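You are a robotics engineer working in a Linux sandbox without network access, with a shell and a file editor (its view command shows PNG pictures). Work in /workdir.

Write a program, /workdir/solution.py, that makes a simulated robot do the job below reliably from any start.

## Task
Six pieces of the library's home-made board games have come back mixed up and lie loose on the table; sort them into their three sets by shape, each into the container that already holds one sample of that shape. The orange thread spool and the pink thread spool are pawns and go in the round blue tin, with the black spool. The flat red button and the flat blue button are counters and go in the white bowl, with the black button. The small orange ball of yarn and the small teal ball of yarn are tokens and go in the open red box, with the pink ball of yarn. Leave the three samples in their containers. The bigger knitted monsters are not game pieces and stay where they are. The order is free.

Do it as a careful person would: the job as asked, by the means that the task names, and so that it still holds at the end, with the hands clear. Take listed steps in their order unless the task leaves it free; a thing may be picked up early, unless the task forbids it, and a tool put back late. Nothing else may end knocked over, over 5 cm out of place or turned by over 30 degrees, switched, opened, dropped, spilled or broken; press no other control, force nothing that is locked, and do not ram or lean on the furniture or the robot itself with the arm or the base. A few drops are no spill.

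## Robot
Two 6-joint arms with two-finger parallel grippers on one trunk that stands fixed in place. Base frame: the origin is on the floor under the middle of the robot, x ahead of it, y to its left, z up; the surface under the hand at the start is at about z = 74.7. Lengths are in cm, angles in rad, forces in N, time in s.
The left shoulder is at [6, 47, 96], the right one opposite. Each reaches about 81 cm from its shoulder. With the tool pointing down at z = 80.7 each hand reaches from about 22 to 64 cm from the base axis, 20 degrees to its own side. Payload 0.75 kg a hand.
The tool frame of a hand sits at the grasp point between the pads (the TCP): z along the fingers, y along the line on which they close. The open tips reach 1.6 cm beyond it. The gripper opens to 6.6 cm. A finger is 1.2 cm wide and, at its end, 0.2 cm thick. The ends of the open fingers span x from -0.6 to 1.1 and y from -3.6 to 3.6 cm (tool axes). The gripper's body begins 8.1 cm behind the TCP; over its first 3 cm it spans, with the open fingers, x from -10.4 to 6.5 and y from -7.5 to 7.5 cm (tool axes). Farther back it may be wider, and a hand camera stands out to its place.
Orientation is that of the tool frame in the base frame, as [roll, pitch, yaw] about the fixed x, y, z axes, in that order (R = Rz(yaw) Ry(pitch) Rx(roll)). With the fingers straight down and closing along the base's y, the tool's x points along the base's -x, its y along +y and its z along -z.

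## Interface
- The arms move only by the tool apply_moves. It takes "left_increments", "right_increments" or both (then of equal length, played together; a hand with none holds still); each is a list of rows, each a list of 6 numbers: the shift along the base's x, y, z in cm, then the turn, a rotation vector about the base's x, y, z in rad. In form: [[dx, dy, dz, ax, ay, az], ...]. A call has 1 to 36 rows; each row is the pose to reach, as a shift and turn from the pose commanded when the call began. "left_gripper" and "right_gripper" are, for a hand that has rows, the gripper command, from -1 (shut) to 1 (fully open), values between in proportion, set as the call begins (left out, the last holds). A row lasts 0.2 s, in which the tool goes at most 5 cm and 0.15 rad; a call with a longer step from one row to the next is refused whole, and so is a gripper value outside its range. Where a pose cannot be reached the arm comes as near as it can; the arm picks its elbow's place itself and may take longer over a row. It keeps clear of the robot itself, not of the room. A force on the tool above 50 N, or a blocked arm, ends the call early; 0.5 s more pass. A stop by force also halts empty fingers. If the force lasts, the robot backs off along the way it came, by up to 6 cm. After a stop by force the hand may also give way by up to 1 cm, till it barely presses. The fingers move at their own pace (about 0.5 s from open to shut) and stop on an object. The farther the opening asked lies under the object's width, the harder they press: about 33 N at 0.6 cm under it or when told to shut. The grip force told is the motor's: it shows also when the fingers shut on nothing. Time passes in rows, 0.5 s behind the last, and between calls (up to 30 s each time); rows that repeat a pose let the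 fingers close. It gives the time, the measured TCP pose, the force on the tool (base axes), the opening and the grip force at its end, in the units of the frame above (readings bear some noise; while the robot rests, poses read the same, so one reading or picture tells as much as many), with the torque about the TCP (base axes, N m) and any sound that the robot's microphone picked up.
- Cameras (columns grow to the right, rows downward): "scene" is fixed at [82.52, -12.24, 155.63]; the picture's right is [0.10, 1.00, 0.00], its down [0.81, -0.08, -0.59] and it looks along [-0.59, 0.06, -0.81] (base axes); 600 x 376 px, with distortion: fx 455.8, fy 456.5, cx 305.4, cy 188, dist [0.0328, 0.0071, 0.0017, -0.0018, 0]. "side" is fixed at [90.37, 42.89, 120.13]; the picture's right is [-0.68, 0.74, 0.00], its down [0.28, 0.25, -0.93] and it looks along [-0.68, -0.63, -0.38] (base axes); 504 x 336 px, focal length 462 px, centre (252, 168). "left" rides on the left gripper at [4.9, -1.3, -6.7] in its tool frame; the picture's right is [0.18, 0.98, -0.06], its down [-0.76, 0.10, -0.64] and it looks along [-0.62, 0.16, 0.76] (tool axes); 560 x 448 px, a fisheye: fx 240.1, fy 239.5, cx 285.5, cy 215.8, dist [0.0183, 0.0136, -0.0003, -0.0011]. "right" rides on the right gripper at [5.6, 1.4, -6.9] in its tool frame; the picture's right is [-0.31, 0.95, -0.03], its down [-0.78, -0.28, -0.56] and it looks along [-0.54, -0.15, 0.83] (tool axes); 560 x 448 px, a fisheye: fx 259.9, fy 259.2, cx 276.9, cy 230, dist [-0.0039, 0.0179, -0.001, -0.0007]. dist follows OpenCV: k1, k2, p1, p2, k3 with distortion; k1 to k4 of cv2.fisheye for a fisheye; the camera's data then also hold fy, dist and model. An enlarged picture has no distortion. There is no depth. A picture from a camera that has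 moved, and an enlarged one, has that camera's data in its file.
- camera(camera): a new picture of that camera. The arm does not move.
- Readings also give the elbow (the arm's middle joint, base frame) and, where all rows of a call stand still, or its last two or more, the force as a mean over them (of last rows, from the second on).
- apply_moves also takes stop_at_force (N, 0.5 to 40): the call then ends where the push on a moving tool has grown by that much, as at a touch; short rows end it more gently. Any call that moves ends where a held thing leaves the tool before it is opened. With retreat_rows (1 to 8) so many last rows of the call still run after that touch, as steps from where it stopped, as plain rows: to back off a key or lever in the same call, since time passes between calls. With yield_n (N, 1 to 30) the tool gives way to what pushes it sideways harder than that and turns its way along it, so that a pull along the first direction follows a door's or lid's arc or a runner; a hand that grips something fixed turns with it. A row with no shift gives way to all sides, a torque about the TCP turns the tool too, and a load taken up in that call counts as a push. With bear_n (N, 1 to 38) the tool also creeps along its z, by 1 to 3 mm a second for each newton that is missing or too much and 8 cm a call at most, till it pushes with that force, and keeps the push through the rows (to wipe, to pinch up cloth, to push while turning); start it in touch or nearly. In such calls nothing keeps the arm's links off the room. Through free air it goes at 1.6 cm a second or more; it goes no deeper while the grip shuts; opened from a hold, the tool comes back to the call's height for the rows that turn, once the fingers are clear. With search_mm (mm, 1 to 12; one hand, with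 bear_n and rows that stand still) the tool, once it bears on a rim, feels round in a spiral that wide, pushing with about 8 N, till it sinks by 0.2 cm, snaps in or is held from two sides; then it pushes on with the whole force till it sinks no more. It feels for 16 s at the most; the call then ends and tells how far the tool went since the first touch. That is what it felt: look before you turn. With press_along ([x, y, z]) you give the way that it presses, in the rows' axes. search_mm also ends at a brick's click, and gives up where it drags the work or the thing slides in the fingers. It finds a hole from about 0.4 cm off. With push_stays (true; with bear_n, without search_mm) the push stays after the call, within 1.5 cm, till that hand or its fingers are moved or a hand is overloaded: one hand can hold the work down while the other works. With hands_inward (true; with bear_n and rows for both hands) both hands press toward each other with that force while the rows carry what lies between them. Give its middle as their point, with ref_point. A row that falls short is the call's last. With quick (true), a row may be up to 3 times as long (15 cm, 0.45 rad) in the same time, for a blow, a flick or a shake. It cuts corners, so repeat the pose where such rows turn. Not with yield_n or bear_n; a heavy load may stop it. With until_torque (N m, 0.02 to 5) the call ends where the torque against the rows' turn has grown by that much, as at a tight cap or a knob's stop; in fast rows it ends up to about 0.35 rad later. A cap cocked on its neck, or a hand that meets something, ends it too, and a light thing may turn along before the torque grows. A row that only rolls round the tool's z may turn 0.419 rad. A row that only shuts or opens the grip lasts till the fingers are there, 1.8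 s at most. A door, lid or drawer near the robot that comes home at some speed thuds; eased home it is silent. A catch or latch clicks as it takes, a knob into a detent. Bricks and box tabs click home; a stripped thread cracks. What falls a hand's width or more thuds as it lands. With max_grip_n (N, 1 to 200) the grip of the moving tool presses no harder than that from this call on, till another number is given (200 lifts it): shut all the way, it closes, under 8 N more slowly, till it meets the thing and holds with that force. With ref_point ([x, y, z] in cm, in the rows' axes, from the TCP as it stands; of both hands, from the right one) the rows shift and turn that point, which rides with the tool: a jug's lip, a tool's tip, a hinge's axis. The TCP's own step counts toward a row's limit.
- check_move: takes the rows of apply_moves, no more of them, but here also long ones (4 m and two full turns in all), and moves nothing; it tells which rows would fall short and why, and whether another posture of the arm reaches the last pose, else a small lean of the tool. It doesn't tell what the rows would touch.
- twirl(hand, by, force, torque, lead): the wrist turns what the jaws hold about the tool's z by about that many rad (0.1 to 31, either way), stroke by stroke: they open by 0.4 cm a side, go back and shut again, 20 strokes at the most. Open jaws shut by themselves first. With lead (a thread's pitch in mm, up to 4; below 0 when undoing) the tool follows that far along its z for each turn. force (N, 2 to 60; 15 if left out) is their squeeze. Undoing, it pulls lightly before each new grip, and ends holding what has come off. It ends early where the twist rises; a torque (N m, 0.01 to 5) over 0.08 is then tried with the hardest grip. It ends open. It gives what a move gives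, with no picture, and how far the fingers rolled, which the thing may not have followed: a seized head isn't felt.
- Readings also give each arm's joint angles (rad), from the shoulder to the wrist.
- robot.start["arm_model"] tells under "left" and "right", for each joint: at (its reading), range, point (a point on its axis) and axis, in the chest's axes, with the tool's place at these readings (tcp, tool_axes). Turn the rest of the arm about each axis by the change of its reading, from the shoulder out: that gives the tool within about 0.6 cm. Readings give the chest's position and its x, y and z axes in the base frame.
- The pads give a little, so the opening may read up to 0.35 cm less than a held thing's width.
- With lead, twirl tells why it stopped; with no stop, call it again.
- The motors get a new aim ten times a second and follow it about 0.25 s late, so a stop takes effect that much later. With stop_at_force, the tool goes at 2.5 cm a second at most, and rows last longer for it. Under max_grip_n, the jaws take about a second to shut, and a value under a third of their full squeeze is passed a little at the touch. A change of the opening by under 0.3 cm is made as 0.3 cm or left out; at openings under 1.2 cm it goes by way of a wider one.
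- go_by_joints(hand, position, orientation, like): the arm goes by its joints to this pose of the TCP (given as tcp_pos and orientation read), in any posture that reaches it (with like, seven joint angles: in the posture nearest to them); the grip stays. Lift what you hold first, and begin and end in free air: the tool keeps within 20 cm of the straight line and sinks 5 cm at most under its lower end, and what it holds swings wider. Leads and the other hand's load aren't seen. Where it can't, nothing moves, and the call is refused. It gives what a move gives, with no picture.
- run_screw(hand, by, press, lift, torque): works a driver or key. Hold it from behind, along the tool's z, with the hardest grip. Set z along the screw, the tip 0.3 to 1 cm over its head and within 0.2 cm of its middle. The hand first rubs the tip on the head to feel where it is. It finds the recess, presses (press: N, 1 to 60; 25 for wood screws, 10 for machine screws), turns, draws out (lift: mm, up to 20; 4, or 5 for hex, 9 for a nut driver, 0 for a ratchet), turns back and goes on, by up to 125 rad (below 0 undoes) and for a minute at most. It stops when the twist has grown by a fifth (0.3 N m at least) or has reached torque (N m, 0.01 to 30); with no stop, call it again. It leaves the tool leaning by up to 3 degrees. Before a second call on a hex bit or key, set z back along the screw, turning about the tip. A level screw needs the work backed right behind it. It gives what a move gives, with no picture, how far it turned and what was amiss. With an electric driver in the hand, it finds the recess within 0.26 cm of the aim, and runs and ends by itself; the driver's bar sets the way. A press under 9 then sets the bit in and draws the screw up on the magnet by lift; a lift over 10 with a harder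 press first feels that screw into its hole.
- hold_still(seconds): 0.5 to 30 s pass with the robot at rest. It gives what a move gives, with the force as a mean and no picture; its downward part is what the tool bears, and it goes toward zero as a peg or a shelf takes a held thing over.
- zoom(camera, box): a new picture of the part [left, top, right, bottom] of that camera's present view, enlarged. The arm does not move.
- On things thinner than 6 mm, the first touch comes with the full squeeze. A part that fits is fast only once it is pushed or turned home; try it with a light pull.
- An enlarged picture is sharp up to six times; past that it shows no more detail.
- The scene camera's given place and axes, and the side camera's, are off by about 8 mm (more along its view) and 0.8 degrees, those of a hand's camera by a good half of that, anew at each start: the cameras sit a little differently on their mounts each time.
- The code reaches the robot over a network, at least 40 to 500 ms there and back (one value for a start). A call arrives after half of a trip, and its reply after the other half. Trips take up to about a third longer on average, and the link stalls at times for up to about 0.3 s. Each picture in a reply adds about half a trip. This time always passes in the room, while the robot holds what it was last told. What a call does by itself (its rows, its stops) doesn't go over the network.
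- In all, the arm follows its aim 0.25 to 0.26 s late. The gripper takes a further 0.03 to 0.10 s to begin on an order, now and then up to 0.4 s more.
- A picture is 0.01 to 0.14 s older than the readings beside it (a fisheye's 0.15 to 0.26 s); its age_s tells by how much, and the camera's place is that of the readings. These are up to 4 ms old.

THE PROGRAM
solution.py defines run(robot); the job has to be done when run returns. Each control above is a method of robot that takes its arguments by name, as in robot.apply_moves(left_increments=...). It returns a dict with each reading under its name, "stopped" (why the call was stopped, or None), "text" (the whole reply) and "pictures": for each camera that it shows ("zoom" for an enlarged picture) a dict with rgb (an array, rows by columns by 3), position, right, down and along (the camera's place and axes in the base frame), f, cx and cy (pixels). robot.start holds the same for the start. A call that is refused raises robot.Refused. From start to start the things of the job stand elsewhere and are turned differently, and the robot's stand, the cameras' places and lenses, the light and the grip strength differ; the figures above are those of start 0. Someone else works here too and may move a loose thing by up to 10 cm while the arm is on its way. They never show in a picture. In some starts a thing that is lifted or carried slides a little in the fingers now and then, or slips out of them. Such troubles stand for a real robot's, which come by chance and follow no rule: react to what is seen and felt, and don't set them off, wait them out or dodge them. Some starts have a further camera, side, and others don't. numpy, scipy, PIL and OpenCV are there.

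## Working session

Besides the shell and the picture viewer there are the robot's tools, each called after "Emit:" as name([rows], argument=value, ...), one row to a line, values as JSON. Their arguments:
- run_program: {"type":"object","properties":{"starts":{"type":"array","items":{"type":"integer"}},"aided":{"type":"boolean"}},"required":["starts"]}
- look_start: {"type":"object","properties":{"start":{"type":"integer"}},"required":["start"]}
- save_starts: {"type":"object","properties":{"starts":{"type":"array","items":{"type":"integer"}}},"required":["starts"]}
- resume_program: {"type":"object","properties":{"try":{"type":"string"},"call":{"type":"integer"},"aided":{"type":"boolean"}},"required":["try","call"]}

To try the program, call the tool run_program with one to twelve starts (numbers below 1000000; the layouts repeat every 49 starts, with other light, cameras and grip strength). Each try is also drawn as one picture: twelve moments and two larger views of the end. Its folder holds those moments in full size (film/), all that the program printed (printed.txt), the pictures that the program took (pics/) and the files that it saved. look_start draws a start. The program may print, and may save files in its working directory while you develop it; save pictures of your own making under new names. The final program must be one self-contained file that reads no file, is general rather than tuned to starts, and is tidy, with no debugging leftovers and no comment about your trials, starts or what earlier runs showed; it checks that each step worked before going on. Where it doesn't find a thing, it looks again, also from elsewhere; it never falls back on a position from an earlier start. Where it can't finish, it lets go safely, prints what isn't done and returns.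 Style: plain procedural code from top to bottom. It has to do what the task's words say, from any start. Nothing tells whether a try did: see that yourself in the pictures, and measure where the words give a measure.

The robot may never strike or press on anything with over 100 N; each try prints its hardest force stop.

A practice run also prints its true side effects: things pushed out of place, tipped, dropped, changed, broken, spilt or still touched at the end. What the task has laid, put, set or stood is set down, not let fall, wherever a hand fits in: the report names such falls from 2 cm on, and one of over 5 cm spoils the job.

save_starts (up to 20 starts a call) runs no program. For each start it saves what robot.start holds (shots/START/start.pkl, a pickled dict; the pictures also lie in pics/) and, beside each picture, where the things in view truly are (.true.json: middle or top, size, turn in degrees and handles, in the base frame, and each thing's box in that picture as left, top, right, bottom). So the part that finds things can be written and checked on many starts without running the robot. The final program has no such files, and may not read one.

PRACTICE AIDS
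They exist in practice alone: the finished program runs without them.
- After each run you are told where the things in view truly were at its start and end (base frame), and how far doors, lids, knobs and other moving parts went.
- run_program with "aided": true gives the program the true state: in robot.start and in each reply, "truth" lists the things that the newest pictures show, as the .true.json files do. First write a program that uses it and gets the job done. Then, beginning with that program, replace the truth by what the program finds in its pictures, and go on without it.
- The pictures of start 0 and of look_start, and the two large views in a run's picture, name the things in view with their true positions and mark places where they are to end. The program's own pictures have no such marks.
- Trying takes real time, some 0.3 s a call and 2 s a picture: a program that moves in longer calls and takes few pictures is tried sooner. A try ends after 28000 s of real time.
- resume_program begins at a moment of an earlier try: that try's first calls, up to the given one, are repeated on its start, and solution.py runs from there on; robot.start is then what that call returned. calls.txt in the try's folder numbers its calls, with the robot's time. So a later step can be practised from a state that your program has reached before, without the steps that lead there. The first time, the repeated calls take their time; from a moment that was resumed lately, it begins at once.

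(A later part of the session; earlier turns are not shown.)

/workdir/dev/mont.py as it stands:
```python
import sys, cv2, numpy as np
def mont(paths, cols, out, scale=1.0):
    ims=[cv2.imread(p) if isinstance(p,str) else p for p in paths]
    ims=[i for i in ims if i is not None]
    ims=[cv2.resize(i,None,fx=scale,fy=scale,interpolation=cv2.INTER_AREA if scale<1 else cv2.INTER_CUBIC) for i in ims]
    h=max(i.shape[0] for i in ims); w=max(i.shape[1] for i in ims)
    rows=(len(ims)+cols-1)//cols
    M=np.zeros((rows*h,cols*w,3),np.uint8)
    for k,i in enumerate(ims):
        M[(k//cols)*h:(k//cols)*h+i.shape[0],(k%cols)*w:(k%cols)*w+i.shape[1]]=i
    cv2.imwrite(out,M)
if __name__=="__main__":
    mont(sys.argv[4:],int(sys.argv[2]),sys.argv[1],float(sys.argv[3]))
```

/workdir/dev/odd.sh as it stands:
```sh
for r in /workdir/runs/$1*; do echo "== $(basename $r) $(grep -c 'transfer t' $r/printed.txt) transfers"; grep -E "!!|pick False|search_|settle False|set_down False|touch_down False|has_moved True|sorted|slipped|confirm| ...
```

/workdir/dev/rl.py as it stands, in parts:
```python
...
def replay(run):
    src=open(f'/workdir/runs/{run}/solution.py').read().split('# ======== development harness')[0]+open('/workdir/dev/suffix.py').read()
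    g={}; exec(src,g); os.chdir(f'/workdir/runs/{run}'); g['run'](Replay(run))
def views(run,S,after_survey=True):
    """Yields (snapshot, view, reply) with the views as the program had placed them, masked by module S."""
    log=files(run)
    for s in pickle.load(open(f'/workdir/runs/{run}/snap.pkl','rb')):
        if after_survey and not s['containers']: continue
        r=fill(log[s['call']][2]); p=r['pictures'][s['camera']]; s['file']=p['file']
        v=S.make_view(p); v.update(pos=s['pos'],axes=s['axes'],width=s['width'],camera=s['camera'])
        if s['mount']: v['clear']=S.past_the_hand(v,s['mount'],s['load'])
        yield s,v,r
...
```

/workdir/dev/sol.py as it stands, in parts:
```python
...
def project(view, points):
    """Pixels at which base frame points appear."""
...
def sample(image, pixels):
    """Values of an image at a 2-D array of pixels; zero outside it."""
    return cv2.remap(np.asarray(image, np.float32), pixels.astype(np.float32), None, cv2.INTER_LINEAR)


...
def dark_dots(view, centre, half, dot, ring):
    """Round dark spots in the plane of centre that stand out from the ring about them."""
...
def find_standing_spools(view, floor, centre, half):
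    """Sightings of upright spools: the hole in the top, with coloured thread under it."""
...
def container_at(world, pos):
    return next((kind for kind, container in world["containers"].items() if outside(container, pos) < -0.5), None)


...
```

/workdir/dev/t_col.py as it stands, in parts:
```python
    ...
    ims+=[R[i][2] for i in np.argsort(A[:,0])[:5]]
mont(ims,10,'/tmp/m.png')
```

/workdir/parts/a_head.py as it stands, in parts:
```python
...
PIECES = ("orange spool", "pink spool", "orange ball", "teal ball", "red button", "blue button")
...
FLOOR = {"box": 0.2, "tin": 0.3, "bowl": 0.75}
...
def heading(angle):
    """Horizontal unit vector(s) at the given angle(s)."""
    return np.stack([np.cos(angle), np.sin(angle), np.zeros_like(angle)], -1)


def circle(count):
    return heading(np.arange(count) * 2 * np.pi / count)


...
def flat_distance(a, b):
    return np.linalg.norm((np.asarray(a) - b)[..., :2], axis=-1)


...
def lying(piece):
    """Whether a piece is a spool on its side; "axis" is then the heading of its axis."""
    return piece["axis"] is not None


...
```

Emit:
run_program(starts=[182733,597913,754128,396871,612326,874038,164717,922506])

```text
start 182733: the program ran to its end; ended at 329 s after 205 calls; force stops 0; side effects: none; picture: runs/016_start182733/film.png
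truly, at the start (base frame, cm): thread spool middle [38.6, 18.9, 76.3], turned -89.0 degrees; biscuit tin middle [51.5, 16.5, 77.7], turned -94.0 degrees; thread spool middle [41.4, -1.3, 76.3], turned 19.0 degrees; button middle [39.5, -16.3, 74.5], turned -100.0 degrees; bead bowl middle [52.1, -1.6, 76.4], turned -94.0 degrees; button middle [39.9, 8.7, 74.5], turned 31.0 degrees; yarn oddment middle [35.0, -10.2, 75.7]; gift box middle [48.8, -18.4, 78.9], turned -94.0 degrees; yarn oddment middle [33.8, 3.6, 75.7]; yarn oddment middle [48.8, -18.4, 75.9]; thread spool middle [51.5, 16.5, 76.6], turned -94.0 degrees; button middle [52.1, -1.6, 75.2], turned -94.0 degrees; three-eyed monster topper middle [63.6, -17.8, 76.4], turned -69.0 degrees; row counter button middle [64.5, 20.1, 76.7], slid to -0.0 (shut 0.0, open 0.4); row counter middle [65.4, 20.0, 75.4], turned -97.0 degrees; eyeless monster topper middle [58.1, -36.2, 75.8], turned -49.0 degrees
truly, at the end (base frame, cm): thread spool middle [55.0, 14.3, 76.6], turned -85.0 degrees; biscuit tin middle [51.5, 16.5, 77.7], turned -94.0 degrees; thread spool middle [53.3, 20.4, 76.6], turned 124.0 degrees; button middle [52.1, -1.6, 75.6], turned -54.0 degrees; bead bowl middle [52.1, -1.6, 76.4], turned -94.0 degrees; button middle [51.9, -1.8, 75.9], turned -39.0 degrees; yarn oddment middle [52.1, -19.1, 75.9]; gift box middle [48.8, -18.4, 78.9], turned -94.0 degrees; yarn oddment middle [48.8, -15.0, 75.9]; counter reset button middle [64.9, 49.9, 90.6], slid to -0.0 (shut 0.0, open 0.4); knitted eye middle [57.0, -58.2, 75.7], turned -73.0 degrees; knitted square middle [58.8, -45.7, 74.6], its own corners [[55.3, -40.1, 74.7], [55.3, -50.2, 74.5], [62.1, -51.2, 74.5], [62.2, -41.2, 74.6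]], 100% lying open; eyeless monster topper middle [58.1, -36.2, 75.8], turned -49.0 degrees; knitted eye middle [58.1, -62.0, 75.7], turned -23.0 degrees; knitted eye middle [60.9, -57.0, 75.7], turned 77.0 degrees; rubber stamp middle [52.4, -72.3, 78.2], turned -17.0 degrees
truly, parts that move: row counter button slides from 0 (shut) to 4 (open) mm: -0 at the start, -0 to -0 on the way, -0 at the end; counter reset button slides from 0 (shut) to 4 (open) mm: -0 at the start, -0 to -0 on the way, -0 at the end; knitting mill crank turns from 0 (shut) to 360 (open) degrees: 0 at the start, 0 to 0 on the way, 0 at the end; needle ring turns from 0 (shut) to 360 (open) degrees: 0 at the start, 0 to 0 on the way, 0 at the end

start 597913: the program ran to its end; ended at 252 s after 174 calls; force stops 0; side effects: none; picture: runs/016_start597913/film.png
truly, at the start (base frame, cm): thread spool middle [56.5, -40.6, 78.2], turned 75.0 degrees; biscuit tin middle [61.9, -53.1, 79.5], turned -136.0 degrees; thread spool middle [45.0, -58.4, 78.2], turned -98.0 degrees; button middle [20.2, -69.8, 76.1], turned -62.0 degrees; bead bowl middle [50.2, -66.9, 78.1], turned -136.0 degrees; button middle [34.0, -57.5, 76.1], turned 64.0 degrees; yarn oddment middle [37.6, -60.2, 77.4]; gift box middle [36.5, -77.2, 80.5], turned -136.0 degrees; yarn oddment middle [39.9, -54.9, 77.4]; thread spool middle [61.9, -53.1, 78.5], turned -136.0 degrees
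truly, at the end (base frame, cm): thread spool middle [65.9, -53.1, 78.5], turned 118.0 degrees; biscuit tin middle [61.9, -53.1, 79.5], turned -136.0 degrees; thread spool middle [61.8, -57.0, 78.5], turned -156.0 degrees; button middle [50.2, -67.3, 77.3], turned -29.0 degrees; bead bowl middle [50.2, -66.9, 78.1], turned -136.0 degrees; button middle [50.5, -67.0, 77.6], turned 53.0 degrees; yarn oddment middle [38.9, -80.0, 77.6]; gift box middle [36.5, -77.2, 80.5], turned -136.0 degrees; yarn oddment middle [38.8, -74.2, 77.6]; button middle [50.2, -66.9, 76.9], turned -136.0 degrees; thread spool middle [61.9, -53.1, 78.5], turned -136.0 degrees; yarn oddment middle [36.5, -77.2, 77.6]
truly, parts that move: row counter button slides from 0 (shut) to 4 (open) mm: -0 at the start, -0 to -0 on the way, -0 at the end; knitting mill crank turns from 0 (shut) to 360 (open) degrees: 0 at the start, 0 to 0 on the way, 0 at the end; needle ring turns from 0 (shut) to 360 (open) degrees: 0 at the start, 0 to 0 on the way, 0 at the end

start 754128: the program ran to its end; ended at 312 s after 198 calls; force stops 0; side effects: none; picture: runs/016_start754128/film.png
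truly, at the start (base frame, cm): thread spool middle [29.9, 28.8, 77.7], turned 83.0 degrees; biscuit tin middle [46.3, 22.3, 78.8], turned -86.0 degrees; thread spool middle [33.0, -3.3, 77.7], turned -26.0 degrees; button middle [40.0, -19.9, 75.6], turned 50.0 degrees; bead bowl middle [49.7, 4.5, 77.5], turned -86.0 degrees; button middle [30.8, 9.0, 75.6], turned -46.0 degrees; yarn oddment middle [40.5, 6.6, 76.8]; gift box middle [49.0, -12.6, 79.9], turned -86.0 degrees; yarn oddment middle [31.6, 3.8, 76.8]; thread spool middle [46.3, 22.3, 78.0], turned -86.0 degrees; yarn oddment middle [49.0, -12.6, 77.0]; button middle [49.7, 4.5, 76.3], turned -86.0 degrees; three-eyed monster topper middle [61.2, -17.3, 77.5], turned -85.0 degrees; row counter button middle [62.7, 36.1, 77.8], slid to -0.0 (shut 0.0, open 0.4); knitting mill crank middle [62.8, 48.7, 92.2], turned to 0.0 degrees (shut 0.0, open 360.0); row counter middle [63.4, 35.4, 76.5], turned -137.0 degrees
truly, at the end (base frame, cm): thread spool middle [49.9, 20.2, 78.0], turned 156.0 degrees; biscuit tin middle [46.3, 22.3, 78.8], turned -86.0 degrees; thread spool middle [43.6, 18.6, 78.0], turned -82.0 degrees; button middle [50.0, 4.9, 76.7], turned 71.0 degrees; bead bowl middle [49.7, 4.5, 77.5], turned -86.0 degrees; button middle [49.6, 4.2, 77.0], turned -34.0 degrees; yarn oddment middle [52.1, -12.7, 77.0]; gift box middle [49.0, -12.7, 79.9], turned -86.0 degrees; yarn oddment middle [48.3, -8.9, 77.0]; counter reset button middle [54.4, 57.4, 91.7], slid to -0.0 (shut 0.0, open 0.4); knitting mill crank middle [62.8, 48.7, 92.2], turned to 0.0 degrees (shut 0.0, open 360.0); needle ring middle [62.0, 60.1, 90.5], turned to 0.0 degrees (shut 0.0, open 360.0); knitted eye middle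 [60.5, -49.5, 76.7], turned -82.0 degrees; thread spool middle [46.3, 22.3, 78.0], turned -86.0 degrees; knitted eye middle [61.1, -53.4, 76.8], turned -32.0 degrees; knitted eye middle [61.6, -57.4, 76.8], turned 18.0 degrees
truly, parts that move: row counter button slides from 0 (shut) to 4 (open) mm: -0 at the start, -0 to -0 on the way, -0 at the end; knitting mill crank turns from 0 (shut) to 360 (open) degrees: 0 at the start, 0 to 0 on the way, 0 at the end; counter reset button slides from 0 (shut) to 4 (open) mm: -0 at the start, -0 to -0 on the way, -0 at the end; needle ring turns from 0 (shut) to 360 (open) degrees: 0 at the start, 0 to 0 on the way, 0 at the end

start 396871: the program ran to its end; ended at 284 s after 173 calls; force stops 0; side effects: none; picture: runs/016_start396871/film.png
truly, at the start (base frame, cm): thread spool middle [36.8, 27.7, 77.6], turned -175.0 degrees; biscuit tin middle [50.3, 17.9, 79.0], turned -92.0 degrees; thread spool middle [33.2, -1.8, 77.6], turned 102.0 degrees; button middle [39.0, -22.0, 75.7], turned 108.0 degrees; bead bowl middle [51.8, -0.1, 77.7], turned -92.0 degrees; button middle [34.9, 8.4, 75.7], turned 157.0 degrees; yarn oddment middle [33.2, -14.1, 76.9]; gift box middle [49.3, -17.1, 80.4], turned -92.0 degrees; yarn oddment middle [40.4, 2.9, 76.9]; thread spool middle [50.3, 17.9, 78.0], turned -92.0 degrees; yarn oddment middle [49.3, -17.1, 77.1]; row counter button middle [60.9, 26.4, 77.9], slid to -0.0 (shut 0.0, open 0.4); row counter middle [61.4, 25.6, 76.6], turned -150.0 degrees; button middle [51.8, -0.1, 76.4], turned -92.0 degrees; eyeless monster topper middle [58.3, -29.3, 77.1], turned -90.0 degrees; knitting mill crank middle [69.5, 42.5, 92.3], turned to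 0.0 degrees (shut 0.0, open 360.0)
truly, at the end (base frame, cm): thread spool middle [36.8, 27.7, 77.6], turned -175.0 degrees; biscuit tin middle [50.3, 17.9, 79.0], turned -92.0 degrees; thread spool middle [54.0, 16.2, 78.0], turned 132.0 degrees; button middle [52.3, -0.1, 76.8], turned 149.0 degrees; bead bowl middle [51.8, -0.1, 77.7], turned -92.0 degrees; button middle [52.1, -0.3, 77.2], turned 163.0 degrees; yarn oddment middle [52.9, -16.9, 77.2]; gift box middle [49.3, -17.1, 80.4], turned -92.0 degrees; yarn oddment middle [49.0, -20.4, 77.2]; counter reset button middle [62.0, 52.0, 91.8], slid to -0.0 (shut 0.0, open 0.4); knitted eye middle [56.0, -54.8, 76.9], turned -91.0 degrees; knitted eye middle [55.9, -58.7, 76.9], turned -41.0 degrees; knitting mill crank middle [69.5, 42.5, 92.3], turned to 0.0 degrees (shut 0.0, open 360.0); knitted eye middle [55.8, -62.6, 76.9], turned 9.0 degrees; knitted eye middle [59.8, -54.8, 77.0], turned 59.0 degrees; eye tray middle [57.8, -58.7, 76.2], turned -91.0 degrees
truly, parts that move: row counter button slides from 0 (shut) to 4 (open) mm: -0 at the start, -0 to -0 on the way, -0 at the end; knitting mill crank turns from 0 (shut) to 360 (open) degrees: 0 at the start, 0 to 0 on the way, 0 at the end; counter reset button slides from 0 (shut) to 4 (open) mm: -0 at the start, -0 to -0 on the way, -0 at the end; needle ring turns from 0 (shut) to 360 (open) degrees: 0 at the start, 0 to 0 on the way, 0 at the end

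start 612326: the program ran to its end; ended at 419 s after 235 calls; force stops 0; side effects: none; picture: runs/016_start612326/film.png
truly, at the start (base frame, cm): thread spool middle [32.1, 9.2, 76.7], turned -44.0 degrees; biscuit tin middle [47.4, 12.4, 78.0], turned -94.0 degrees; thread spool middle [34.9, -15.3, 76.7], turned -95.0 degrees; button middle [33.8, -26.9, 74.7], turned -99.0 degrees; bead bowl middle [48.2, -5.7, 76.6], turned -94.0 degrees; button middle [32.5, 4.2, 74.7], turned 44.0 degrees; yarn oddment middle [29.8, -13.5, 75.9]; gift box middle [44.9, -22.5, 79.4], turned -94.0 degrees; yarn oddment middle [39.2, 1.8, 75.9]; thread spool middle [47.4, 12.4, 77.1], turned -94.0 degrees; button middle [48.2, -5.7, 75.4], turned -94.0 degrees; yarn oddment middle [44.9, -22.5, 76.1]; yarn strand middle [63.0, 7.5, 74.6]; row counter button middle [66.6, 14.8, 76.9], slid to -0.0 (shut 0.0, open 0.4); row counter middle [67.6, 14.7, 75.6], turned -94.0 degrees; knitting mill crank middle [67.7, 36.1, 91.3], turned to 0.0 degrees (shut 0.0, open 360.0)
truly, at the end (base frame, cm): thread spool middle [50.5, 9.6, 77.1], turned 3.0 degrees; biscuit tin middle [47.5, 12.4, 78.0], turned -94.0 degrees; thread spool middle [44.0, 9.4, 77.1], turned -103.0 degrees; button middle [48.1, -5.6, 75.8], turned -58.0 degrees; bead bowl middle [48.2, -5.7, 76.6], turned -94.0 degrees; button middle [48.2, -5.7, 76.1], turned 29.0 degrees; yarn oddment middle [48.5, -22.6, 76.2]; gift box middle [44.9, -22.5, 79.4], turned -94.0 degrees; yarn oddment middle [45.2, -18.7, 76.1]; knitted eye middle [49.6, -61.6, 75.9], turned -120.0 degrees; knitted eye middle [47.6, -65.1, 75.9], turned -70.0 degrees; knitted square middle [55.2, -49.7,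 74.8], its own corners [[51.6, -44.2, 74.9], [51.6, -54.2, 74.8], [58.4, -55.2, 74.8], [58.5, -45.2, 74.8]], 100% lying open; knitted eye middle [45.7, -68.5, 75.9], turned -20.0 degrees; eyeless monster topper middle [56.0, -34.1, 76.1], turned -63.0 degrees; knitted eye middle [52.9, -63.5, 75.9], turned 30.0 degrees; eye tray middle [49.3, -66.0, 75.2], turned -120.0 degrees
truly, parts that move: row counter button slides from 0 (shut) to 4 (open) mm: -0 at the start, -0 to -0 on the way, -0 at the end; knitting mill crank turns from 0 (shut) to 360 (open) degrees: 0 at the start, 0 to 0 on the way, 0 at the end; needle ring turns from 0 (shut) to 360 (open) degrees: 0 at the start, 0 to 0 on the way, 0 at the end; counter reset button slides from 0 (shut) to 4 (open) mm: -0 at the start, -0 to -0 on the way, -0 at the end

start 874038: the program ran to its end; ended at 355 s after 198 calls; force stops 0; side effects: none; picture: runs/016_start874038/film.png
truly, at the start (base frame, cm): thread spool middle [32.0, 23.9, 77.9], turned -56.0 degrees; biscuit tin middle [46.2, 19.1, 78.8], turned -84.0 degrees; thread spool middle [36.1, 9.1, 77.9], turned 4.0 degrees; button middle [32.1, -9.4, 75.8], turned 143.0 degrees; bead bowl middle [50.1, 1.4, 77.9], turned -84.0 degrees; button middle [32.2, -4.9, 75.8], turned 111.0 degrees; yarn oddment middle [37.5, -2.6, 77.1]; gift box middle [49.9, -15.7, 80.6], turned -84.0 degrees; yarn oddment middle [31.2, 6.6, 77.1]; yarn oddment middle [49.9, -15.7, 77.3]; button middle [50.1, 1.4, 76.6], turned -84.0 degrees; thread spool middle [46.2, 19.1, 78.2], turned -84.0 degrees; eyeless monster topper middle [58.2, -28.5, 77.2], turned -68.0 degrees; three-eyed monster topper middle [64.6, -19.9, 77.7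], turned -59.0 degrees; row counter button middle [58.7, 25.5, 78.1], slid to -0.0 (shut 0.0, open 0.4); row counter middle [59.7, 25.7, 76.7], turned -74.0 degrees
truly, at the end (base frame, cm): thread spool middle [48.4, 15.4, 78.2], turned -139.0 degrees; biscuit tin middle [46.2, 19.1, 78.8], turned -84.0 degrees; thread spool middle [48.8, 22.1, 78.2], turned 40.0 degrees; button middle [51.4, 2.4, 76.9], turned 123.0 degrees; bead bowl middle [50.1, 1.4, 77.9], turned -84.0 degrees; button middle [50.0, -0.2, 76.9], turned 132.0 degrees; yarn oddment middle [53.3, -15.2, 77.3]; gift box middle [49.9, -15.7, 80.6], turned -84.0 degrees; yarn oddment middle [46.9, -16.1, 77.5]; counter reset button middle [53.4, 54.5, 92.0], slid to -0.0 (shut 0.0, open 0.4); knitting mill crank middle [62.0, 46.0, 92.4], turned to 0.0 degrees (shut 0.0, open 360.0); needle ring middle [60.8, 57.4, 90.8], turned to 0.0 degrees (shut 0.0, open 360.0); knitted eye middle [56.7, -54.8, 77.0], turned -28.0 degrees; knitted eye middle [58.5, -51.5, 77.1], turned 122.0 degrees; knitted eye middle [60.0, -56.6, 77.0], turned 22.0 degrees; knitted eye middle [61.8, -53.2, 77.0], turned 172.0 degrees
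truly, parts that move: row counter button slides from 0 (shut) to 4 (open) mm: -0 at the start, -0 to -0 on the way, -0 at the end; counter reset button slides from 0 (shut) to 4 (open) mm: -0 at the start, -0 to -0 on the way, -0 at the end; knitting mill crank turns from 0 (shut) to 360 (open) degrees: 0 at the start, 0 to 0 on the way, 0 at the end; needle ring turns from 0 (shut) to 360 (open) degrees: 0 at the start, 0 to 0 on the way, 0 at the end

start 164717: the program ran to its end; ended at 394 s after 237 calls; force stops 0; side effects: none; picture: runs/016_start164717/film.png
truly, at the start (base frame, cm): thread spool middle [41.5, 18.6, 76.7], turned -61.0 degrees; biscuit tin middle [54.6, 19.6, 78.1], turned -90.0 degrees; thread spool middle [38.9, -7.8, 76.7], turned -97.0 degrees; button middle [43.5, -16.5, 74.7], turned 35.0 degrees; bead bowl middle [56.6, 1.6, 76.7], turned -90.0 degrees; button middle [41.2, 10.5, 74.7], turned 176.0 degrees; yarn oddment middle [41.8, -2.7, 76.0]; gift box middle [54.7, -15.4, 79.3], turned -90.0 degrees; yarn oddment middle [46.6, 3.4, 76.0]; thread spool middle [54.6, 19.6, 77.1], turned -90.0 degrees; yarn oddment middle [54.7, -15.4, 76.2]; button middle [56.6, 1.6, 75.5], turned -90.0 degrees; row counter button middle [68.1, 22.8, 77.0], slid to -0.0 (shut 0.0, open 0.4); three-eyed monster topper middle [68.0, -21.5, 76.6], turned -89.0 degrees; row counter middle [68.7, 23.6, 75.7], turned -35.0 degrees; eyeless monster topper middle [69.8, -32.6, 76.1], turned -132.0 degrees
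truly, at the end (base frame, cm): thread spool middle [58.2, 17.6, 77.1], turned -75.0 degrees; biscuit tin middle [54.6, 19.6, 78.1], turned -90.0 degrees; thread spool middle [52.3, 16.2, 77.1], turned -133.0 degrees; button middle [56.3, 1.8, 76.2], turned -19.0 degrees; bead bowl middle [56.5, 1.6, 76.7], turned -90.0 degrees; button middle [56.5, 1.4, 75.8], turned 178.0 degrees; yarn oddment middle [57.9, -15.4, 76.2]; gift box middle [54.7, -15.4, 79.3], turned -90.0 degrees; yarn oddment middle [54.2, -12.1, 76.2]; counter reset button middle [65.3, 54.0, 90.9], slid to -0.0 (shut 0.0, open 0.4); knitting mill crank middle [73.0, 44.8, 91.3], turned to 0.0 degrees (shut 0.0, open 360.0); knitted eye middle [65.1, -51.8, 76.0], turned -90.0 degrees; knitted eye middle [65.1, -55.9, 76.0], turned -40.0 degrees; needle ring middle [73.0, 56.2, 89.7], turned to 0.0 degrees (shut 0.0, open 360.0); thread spool middle [54.6, 19.6, 77.1], turned -90.0 degrees; knitted eye middle [65.1, -59.9, 75.9], turned 10.0 degrees
truly, parts that move: row counter button slides from 0 (shut) to 4 (open) mm: -0 at the start, -0 to -0 on the way, -0 at the end; counter reset button slides from 0 (shut) to 4 (open) mm: -0 at the start, -0 to -0 on the way, -0 at the end; knitting mill crank turns from 0 (shut) to 360 (open) degrees: 0 at the start, 0 to 0 on the way, 0 at the end; needle ring turns from 0 (shut) to 360 (open) degrees: 0 at the start, 0 to 0 on the way, 0 at the end

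start 922506: the program ran to its end; ended at 384 s after 245 calls; force stops 0; side effects: none; picture: runs/016_start922506/film.png
truly, at the start (base frame, cm): thread spool middle [33.5, 11.1, 77.8], turned 123.0 degrees; biscuit tin middle [50.8, 14.6, 78.9], turned -95.0 degrees; thread spool middle [32.9, -20.2, 77.8], turned -107.0 degrees; button middle [35.3, -16.6, 75.8], turned 73.0 degrees; bead bowl middle [51.3, -3.5, 77.9], turned -95.0 degrees; button middle [37.0, -0.6, 75.8], turned 68.0 degrees; yarn oddment middle [42.4, -8.7, 77.1]; gift box middle [47.9, -20.3, 80.2], turned -95.0 degrees; yarn oddment middle [33.7, 3.6, 77.1]; thread spool middle [50.8, 14.6, 78.1], turned -95.0 degrees; yarn oddment middle [47.9, -20.3, 77.3]; button middle [51.3, -3.5, 76.6], turned -95.0 degrees; three-eyed monster topper middle [60.4, -21.1, 77.7], turned -84.0 degrees; eyeless monster topper middle [55.8, -33.6, 77.2], turned -54.0 degrees; row counter button middle [63.6, 22.5, 78.1], slid to -0.0 (shut 0.0, open 0.4); row counter middle [64.2, 21.7, 76.8], turned -144.0 degrees
truly, at the end (base frame, cm): thread spool middle [53.9, 12.8, 78.1], turned 94.0 degrees; biscuit tin middle [50.8, 14.6, 78.9], turned -95.0 degrees; thread spool middle [48.0, 12.1, 78.1], turned -171.0 degrees; button middle [51.6, -3.3, 77.3], turned 99.0 degrees; bead bowl middle [51.3, -3.5, 77.9], turned -95.0 degrees; button middle [51.2, -3.5, 77.0], turned 55.0 degrees; yarn oddment middle [51.0, -20.8, 77.3]; gift box middle [47.9, -20.3, 80.2], turned -95.0 degrees; yarn oddment middle [47.6, -17.1, 77.3]; counter reset button middle [64.5, 47.9, 92.0], slid to -0.0 (shut 0.0, open 0.4); knitted eye middle [55.3, -57.2, 77.1], turned -95.0 degrees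; knitted square middle [57.7, -47.7, 76.0], its own corners [[54.2, -42.0, 76.1], [54.1, -52.1, 75.9], [60.9, -53.2, 75.9], [61.1, -43.2, 76.0]], 100% lying open; knitted eye middle [55.0, -61.5, 77.1], turned -45.0 degrees; eyeless monster topper middle [55.8, -33.6, 77.2], turned -54.0 degrees; knitted eye middle [59.2, -57.6, 77.0], turned 55.0 degrees; knitted eye middle [54.6, -65.8, 77.1], turned 5.0 degrees
truly, parts that move: row counter button slides from 0 (shut) to 4 (open) mm: -0 at the start, -0 to -0 on the way, -0 at the end; counter reset button slides from 0 (shut) to 4 (open) mm: -0 at the start, -0 to -0 on the way, -0 at the end; knitting mill crank turns from 0 (shut) to 360 (open) degrees: 0 at the start, 0 to 0 on the way, 0 at the end; needle ring turns from 0 (shut) to 360 (open) degrees: 0 at the start, 0 to 0 on the way, 0 at the end
```

```bash
cd /workdir && sh dev/odd.sh 016
```

```text
== 016_start164717 7 transfers
All six pieces are sorted.
== 016_start182733 6 transfers
All six pieces are sorted.
== 016_start396871 5 transfers
Not sorted: orange spool.
== 016_start597913 6 transfers
All six pieces are sorted.
== 016_start612326 8 transfers
  #47 has_moved True orange spool [33.75 16.24 76.9 ] 0.90 None
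  #47 pick False width 5.28 at [32.5   8.35 83.81]
All six pieces are sorted.
== 016_start754128 6 transfers
All six pieces are sorted.
== 016_start874038 6 transfers
#119 search_piece orange ball [ 52.98 -15.74  77.37]
  #122 search_piece True
All six pieces are sorted.
== 016_start922506 8 transfers
#50 search_piece orange spool [33.51 11.45 77.45]
  #54 search_piece True
  #54 pick False width 6.60 at [32.92 13.92 92.92]
All six pieces are sorted.
```

```bash
cd /workdir && grep -v '^ *$' runs/016_start396871/printed.txt | cut -c1-330 | grep -E "orange spool|survey|transfer|left q|right q|locate" ; echo; grep -v '^ *$' runs/016_start922506/printed.txt | cut -c1-330 | head -28
```

```text
#0 survey None
  #44 locate_container box True [ 49.35 -17.18  74.93] size 6.56 yaw -0.02 score 0.74
  #44 locate_container tin True [50.45 17.87 74.93] size 7.94 yaw 0.00 score 0.82
  #44 locate_container bowl True [52.05 -0.23 74.93] size 5.26 yaw 0.00 score 0.76
  #44 survey table 74.93
   right q [-0.51 -0.06  0.39  1.16 -1.    0.26] t [-0.35  0.05 -0.12] mount [ 0.62 -0.07 -0.52]
   left q [ 0.39  0.19 -0.24 -0.4  -1.05  2.  ] t [-0.28  0.04 -0.24] mount [ 0.72  0.16 -0.65]
   blue button[34.94  8.39 75.1 ] 0.88; red button[ 38.86 -22.06  75.1 ] 0.97; pink spool[33.17 -1.85 77.03] 0.90; orange ball[ 33.08 -14.15  76.38] 1.00; orange spool[ 63.7  -15.44  76.38] LYING 1.40 0.71; teal ball[40.33  2.81 76.38] 1.00
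#44 transfer t=66 left pink spool[33.17 -1.85 77.03] 0.90 -> tin
  #56 locate_container tin True [50.45 17.87 74.93] size 7.94 yaw 0.00 score 0.49
#71 transfer t=118 right orange ball[ 33.08 -14.15  76.38] 1.00 -> box
  #84 locate_container box True [ 49.25 -17.03  74.93] size 6.56 yaw 1.54 score 0.65
#93 transfer t=159 right teal ball[40.39  2.85 76.38] 1.00 -> box
  #105 locate_container box True [ 49.25 -17.18  74.93] size 6.56 yaw 1.52 score 0.68
#116 transfer t=200 right red button[ 38.93 -22.09  75.1 ] 0.99 -> bowl
  #132 locate_container bowl True [51.9   0.02 74.93] size 5.26 yaw 0.00 score 0.58
#141 transfer t=236 left blue button[34.83  8.49 75.1 ] 1.00 -> bowl
  #161 locate_container bowl True [51.9  -0.38 74.93] size 5.26 yaw 0.00 score 0.65
Not sorted: orange spool.

#0 survey None
  #44 locate_container box True [ 48.1  -20.01  75.5 ] size 5.98 yaw 1.50 score 0.66
  #44 locate_container tin True [50.75 14.94 75.5 ] size 7.28 yaw 0.00 score 0.78
  #44 locate_container bowl True [51.45 -3.21 75.5 ] size 5.26 yaw 0.00 score 0.73
  #44 survey table 75.50
   right q [ 0.81  0.45 -0.13 -1.65 -1.39  1.55] t [-0.23  0.38  0.15] mount [0.31 0.36 0.79]
   left q [ 0.63  0.31 -0.05 -2.7   0.43 -0.97] t [ 0.01 -0.11 -0.02] mount [-0.53 -0.04  0.75]
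   orange spool[33.51 11.45 77.45] 0.80; teal ball[33.69  3.81 76.95] 1.00; blue button[37.01 -0.36 75.67] 0.90; orange ball[42.49 -8.46 76.95] 1.00; red button[ 35.42 -16.36  75.67] 0.97; pink spool[ 33.07 -20.09  77.52] 0.96
#44 transfer t=67 left orange spool[33.51 11.45 77.45] 0.80 -> tin
   grasp [33.43 11.14 77.78] yaw -1.81 lean 0.48 w 5.3 gap 3.00
   release [54.49 12.78 78.58] yaw -0.52 lean 0.48 w 3.9 gap 1.33 drop 0.3
  #47 note_pieces orange spool[33.38 11.   77.5 ] 0.97
  #50 has_moved False orange ball [33.41 11.13 76.95] 0.58 None
  #50 note_pieces False
#50 search_piece orange spool [33.51 11.45 77.45]
  #54 note_pieces orange spool[33.53 11.19 77.6 ] 0.75
  #54 search_piece True
  #54 pick False width 6.60 at [32.92 13.92 92.92]
#54 transfer t=97 left orange spool[33.53 11.19 77.6 ] 0.75 -> tin
   grasp [33.85 11.18 78.08] yaw -0.02 lean 0.48 w 5.3 gap 2.38
   release [54.49 12.78 78.73] yaw -0.52 lean 0.48 w 3.9 gap 1.30 drop 0.3
  #57 note_pieces orange spool[33.53 11.19 77.6 ] 0.75
  #59 note_pieces orange spool[33.75 11.35 77.55] 0.70
  #61 pick True width 2.24 at [34.17 11.27 77.99]
  #65 locate_container tin True [50.9  14.79 75.5 ] size 7.28 yaw 0.00 score 0.45
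  #77 touch_down True h 2.45 F [-2.9, 3.1, 6.4]
  #80 set_down True [54.64 12.63 78.73] yaw -0.52 lean 0.48 w 3.9 gap 1.30 drop 0.3
  #82 note_pieces orange spool[54.03 13.1  77.8 ] 0.88
```

```bash
cd /workdir && cat > dev/t_sp.py <<'EOF'
"""t_sp.py run x y: crops round a spool in all views, with masks and the detections."""
import sys; sys.path.insert(0,'/workdir/dev')
import rl, sol as S, numpy as np, cv2, pickle
from mont import mont
np.set_printoptions(precision=2,suppress=True,linewidth=220)
run=sys.argv[1]; xy=np.array(sys.argv[2:4],float); last=int(sys.argv[4])
table=pickle.load(open(f'/workdir/runs/{run}/snap.pkl','rb'))[-1]['table']; p=np.append(xy,table+2.1); ims=[]
for s,v,r in rl.views(run,S,False):
    if s['call']>last: break
    px=S.project(v,p); H,W=v['clear'].shape
    if not(0<px[0]<W and 0<px[1]<H) or (p-v['pos'])@v['axes'][2]<0: continue
    f=[x for x in S.find_standing_spools(v,table,p,6)]
    sl=S.flat_distance(p,v['pos'])/(v['pos'][2]-p[2]-2)
    print(s['call'],s['camera'],'d %.0f slope %.2f'%(np.linalg.norm(p-v['pos']),sl),'dots',len(S.dark_dots(v,p+2.2*S.UP,6,0.35,0.75)),[(x['name'],x['pos'][:2],round(float(x['score']),2)) for x in f])
    k=int(5*v['focal'][0]/np.linalg.norm(p-v['pos']))
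    a=cv2.getRectSubPix((v['rgb'][...,::-1]*255).astype(np.uint8),(2*k,2*k),tuple(px)); m=cv2.getRectSubPix((np.dstack([~v['clear'],v['orange'],v['orange']|v['red']])*255).astype(np.uint8),(2*k,2*k),tuple(px))
    im=np.hstack([cv2.resize(x,(180,180),interpolation=cv2.INTER_CUBIC) for x in (a,m)]); cv2.putText(im,'%d %s'%(s['call'],s['camera']),(3,14),0,0.5,(255,0,0),1); ims.append(im)
mont(ims,4,'/tmp/m.png')
EOF
python dev/t_sp.py 016_start396871 36.8 27.7 72
```

```text
0 scene d 105 slope 0.89 dots 0 []
0 right d 55 slope 1.36 dots 0 []
0 left d 35 slope 0.33 dots 1 [('orange spool', array([37.27, 27.82]), 0.0), ('black spool', array([37.27, 27.82]), 0.0)]
0 side d 106 slope 2.54 dots 0 []
5 right d 61 slope 1.93 dots 0 []
8 right d 51 slope 2.42 dots 0 []
11 right d 53 slope 1.60 dots 0 []
14 right d 44 slope 1.76 dots 0 []
17 right d 48 slope 1.30 dots 0 []
20 right d 37 slope 1.38 dots 0 []
25 left d 33 slope 0.54 dots 1 [('pink spool', array([42.75, 21.75]), 0.0), ('orange spool', array([42.75, 21.75]), 0.0), ('black spool', array([42.75, 21.75]), 0.0)]
37 left d 37 slope 0.72 dots 0 []
43 scene d 105 slope 0.89 dots 0 []
44 side d 106 slope 2.54 dots 0 []
```

View /tmp/m.png

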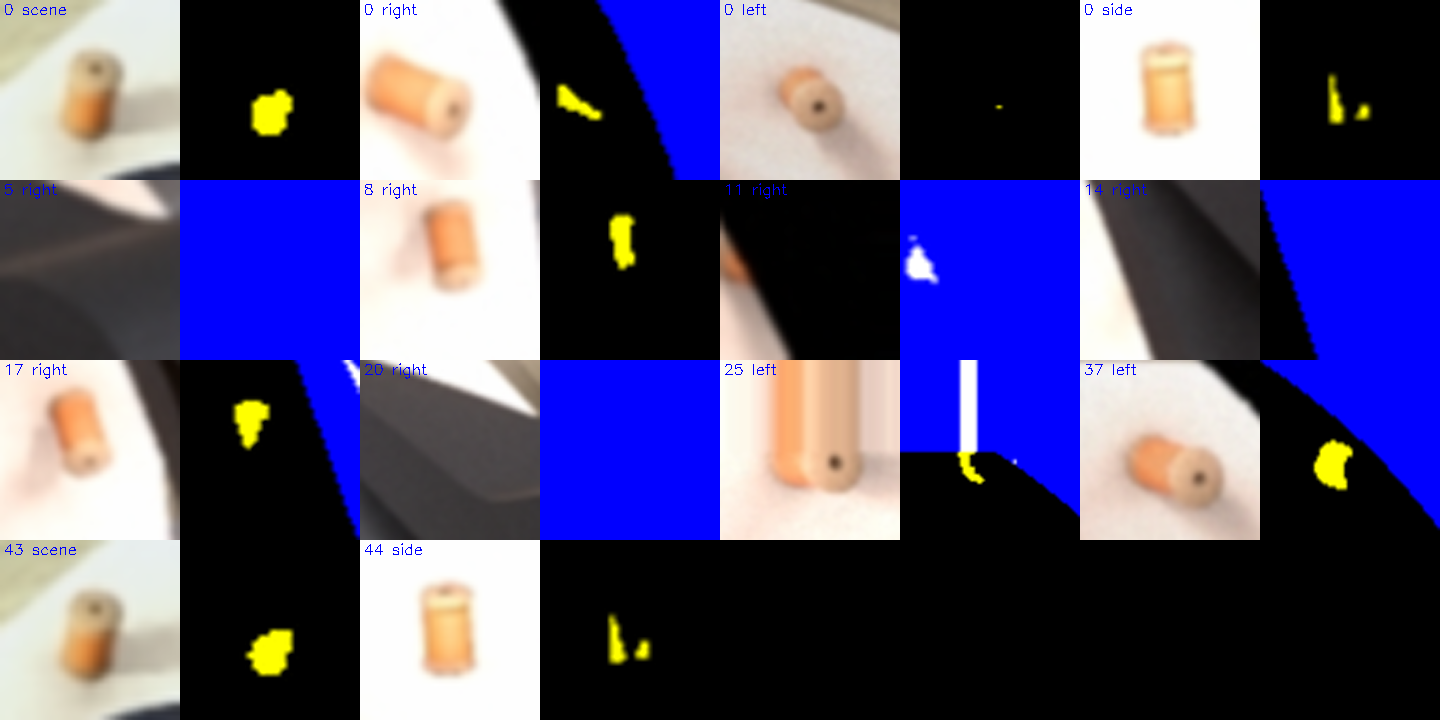

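```bash
cd /workdir && cat > dev/t_thread.py <<'EOF'
"""Colour of thread and flange of standing spools on the table, at the dot nearest to their known place."""
import sys,glob,os; sys.path.insert(0,'/workdir/dev')
import rl, sol as S, numpy as np, cv2, pickle
cv2.setNumThreads(1)
rows=[]
for d in sorted(sum([glob.glob('/workdir/runs/%s*'%a) for a in sys.argv[1:]],[])):
  run=os.path.basename(d)
  if not os.path.exists(d+'/snap.pkl'): continue
  snaps=pickle.load(open(d+'/snap.pkl','rb')); first=next(s for s in snaps if s['containers'])
  if run=='016_start396871': first['pieces']['orange spool'].update(pos=np.array([36.8,27.7,77]),axis=None)
  for s,v,r in rl.views(run,S,False):
    if not s['mount']: continue
    w=s if s['containers'] else first
    for name in S.PIECES[:2]:
        p=w['pieces'].get(name)
        if not p or S.lying(p) or np.linalg.norm(p['pos']-v['pos'])>42: continue
        top=np.append(p['pos'][:2],w['table']+4.3+S.FLOOR.get(S.container_at(w,p['pos']),0))
        if S.sample(v['clear'],S.project(v,np.array([top+1.5*S.circle(8),top-4*S.UP+1.5*S.circle(8)]))).min()<0.5: continue
        dots=S.dark_dots(v,top,3,0.35,0.75); dots=dots[S.flat_distance(dots,top)<(1 if s['containers'] else 2.5)]
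        ray=(top-v['pos'])/(v['pos'][2]-top[2]); slope=np.hypot(*ray[:2])
        if not 0.15<slope<1.3: continue
        hole=dots[np.argmin(S.flat_distance(dots,top))] if len(dots) else top
        facing=np.arctan2(-ray[1],-ray[0]); side=S.THREAD_RADIUS*S.heading(facing+np.linspace(-0.7,0.7,7)); hidden=0.55+0.3/slope
        th=S.project(v,hole+side-np.linspace(min(hidden+0.3,3.2),3.4,4)[:,None,None]*S.UP); fl=S.project(v,hole+0.8*S.circle(12)[None])
        be=S.project(v,hole+2.0*S.heading(facing+np.array([-1.5,1.5]))-np.linspace(2,4,4)[:,None,None]*S.UP)
        px=S.project(v,hole-2*S.UP); k=int(4*v['focal'][0]/np.linalg.norm(p['pos']-v['pos']))
        im=cv2.resize(cv2.getRectSubPix((v['rgb'][...,::-1]*255).astype(np.uint8),(2*k,2*k),tuple(px)),(130,130))
        sc=max([x['score'] for x in S.find_standing_spools(v,top[2]-4.3,top,3) if x['name']==name],default=-1)
        rows.append(dict(run=run,call=s['call'],name=name,inside=bool(S.container_at(w,p['pos'])),survey=not s['containers'],dot=len(dots),slope=slope,dist=np.linalg.norm(top-v['pos']),score=sc,im=im,
            hsv=np.array([np.median(S.sample(v[k],q)) for q in (th,fl,be) for k in ('hue','saturation','value')])))
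pickle.dump(rows,open('/tmp/thread_%s.pkl'%sys.argv[1],'wb'))
EOF
(python dev/t_thread.py 008 009 012 & python dev/t_thread.py 013 014 015 016; wait)
cat > /tmp/th.py <<'EOF'
import sys; sys.path.insert(0,'/workdir/dev')
import pickle,numpy as np,cv2
from mont import mont
np.set_printoptions(precision=2,suppress=True,linewidth=220)
R=pickle.load(open('/tmp/thread_008.pkl','rb'))+pickle.load(open('/tmp/thread_013.pkl','rb')); ims=[]
for name in ('orange spool','pink spool'):
    A=[r for r in R if r['name']==name and not r['inside']]
    for lo,hi in ((0,15),(15,25),(25,32),(32,45)):
        B=[r for r in A if lo<r['dist']<=hi]; print(name,lo,hi,len(B),'dot %.2f'%np.mean([r['dot']>0 for r in B]),'score>.75 %.2f >.45 %.2f'%(np.mean([r['score']>0.75 for r in B]),np.mean([r['score']>0.45 for r in B])))
    B=[r for r in A if r['dot']]; print('thread hsv, flange hsv, beside hsv'); print(np.percentile([r['hsv'] for r in B],[0,1,5,50,95,99,100],axis=0))
    for r in sorted(B,key=lambda r:r['score'])[:30]:
        im=r['im'].copy(); cv2.putText(im,'%s %d'%(r['run'][9:],r['call']),(2,12),0,0.42,(255,0,0),1); cv2.putText(im,'%.2f h%.0f s%.2f f%.2f'%(r['score'],r['hsv'][0],r['hsv'][1],r['hsv'][4]),(1,125),0,0.35,(255,0,0),1); ims.append(im)
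mont(ims,10,'/tmp/m.png')
EOF
python /tmp/th.py
```

```text
orange spool 0 15 123 dot 0.92 score>.75 0.86 >.45 0.92
orange spool 15 25 77 dot 0.86 score>.75 0.48 >.45 0.70
orange spool 25 32 115 dot 0.86 score>.75 0.43 >.45 0.74
orange spool 32 45 90 dot 0.79 score>.75 0.70 >.45 0.82
thread hsv, flange hsv, beside hsv
[[ 17.18   0.14   0.46  24.21   0.21   0.41  16.03   0.05   0.49]
 [ 18.56   0.41   0.49  24.97   0.35   0.48  19.17   0.11   0.52]
 [ 19.9    0.53   0.58  26.38   0.38   0.55  24.56   0.16   0.6 ]
 [ 24.8    0.7    0.83  30.98   0.44   0.76  30.46   0.22   0.84]
 [ 29.13   0.81   0.98  34.6    0.5    0.93  40.27   0.27   1.01]
 [ 34.58   0.84   1.02  35.65   0.53   0.99  55.4    0.29   1.05]
 [ 55.92   0.87   1.04  67.29   0.57   1.02 129.66   0.33   1.07]]
pink spool 0 15 120 dot 0.97 score>.75 0.96 >.45 0.97
pink spool 15 25 180 dot 0.94 score>.75 0.56 >.45 0.84
pink spool 25 32 170 dot 0.89 score>.75 0.61 >.45 0.84
pink spool 32 45 112 dot 0.72 score>.75 0.66 >.45 0.79
thread hsv, flange hsv, beside hsv
[[-60.66   0.04   0.32 -83.4    0.01   0.35  -6.65   0.06   0.33]
 [-32.88   0.07   0.45 -72.6    0.01   0.68   9.89   0.09   0.55]
 [-21.46   0.15   0.54 -46.29   0.01   0.74  23.36   0.13   0.62]
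 [ -9.63   0.34   0.78 109.     0.03   0.92  29.71   0.23   0.84]
 [  0.7    0.41   0.96 239.64   0.08   1.03  42.61   0.29   1.  ]
 [ 19.1    0.51   1.   258.89   0.11   1.06  83.38   0.37   1.05]
 [179.11   0.88   1.04 264.12   0.2    1.09 173.13   0.69   1.06]]
```

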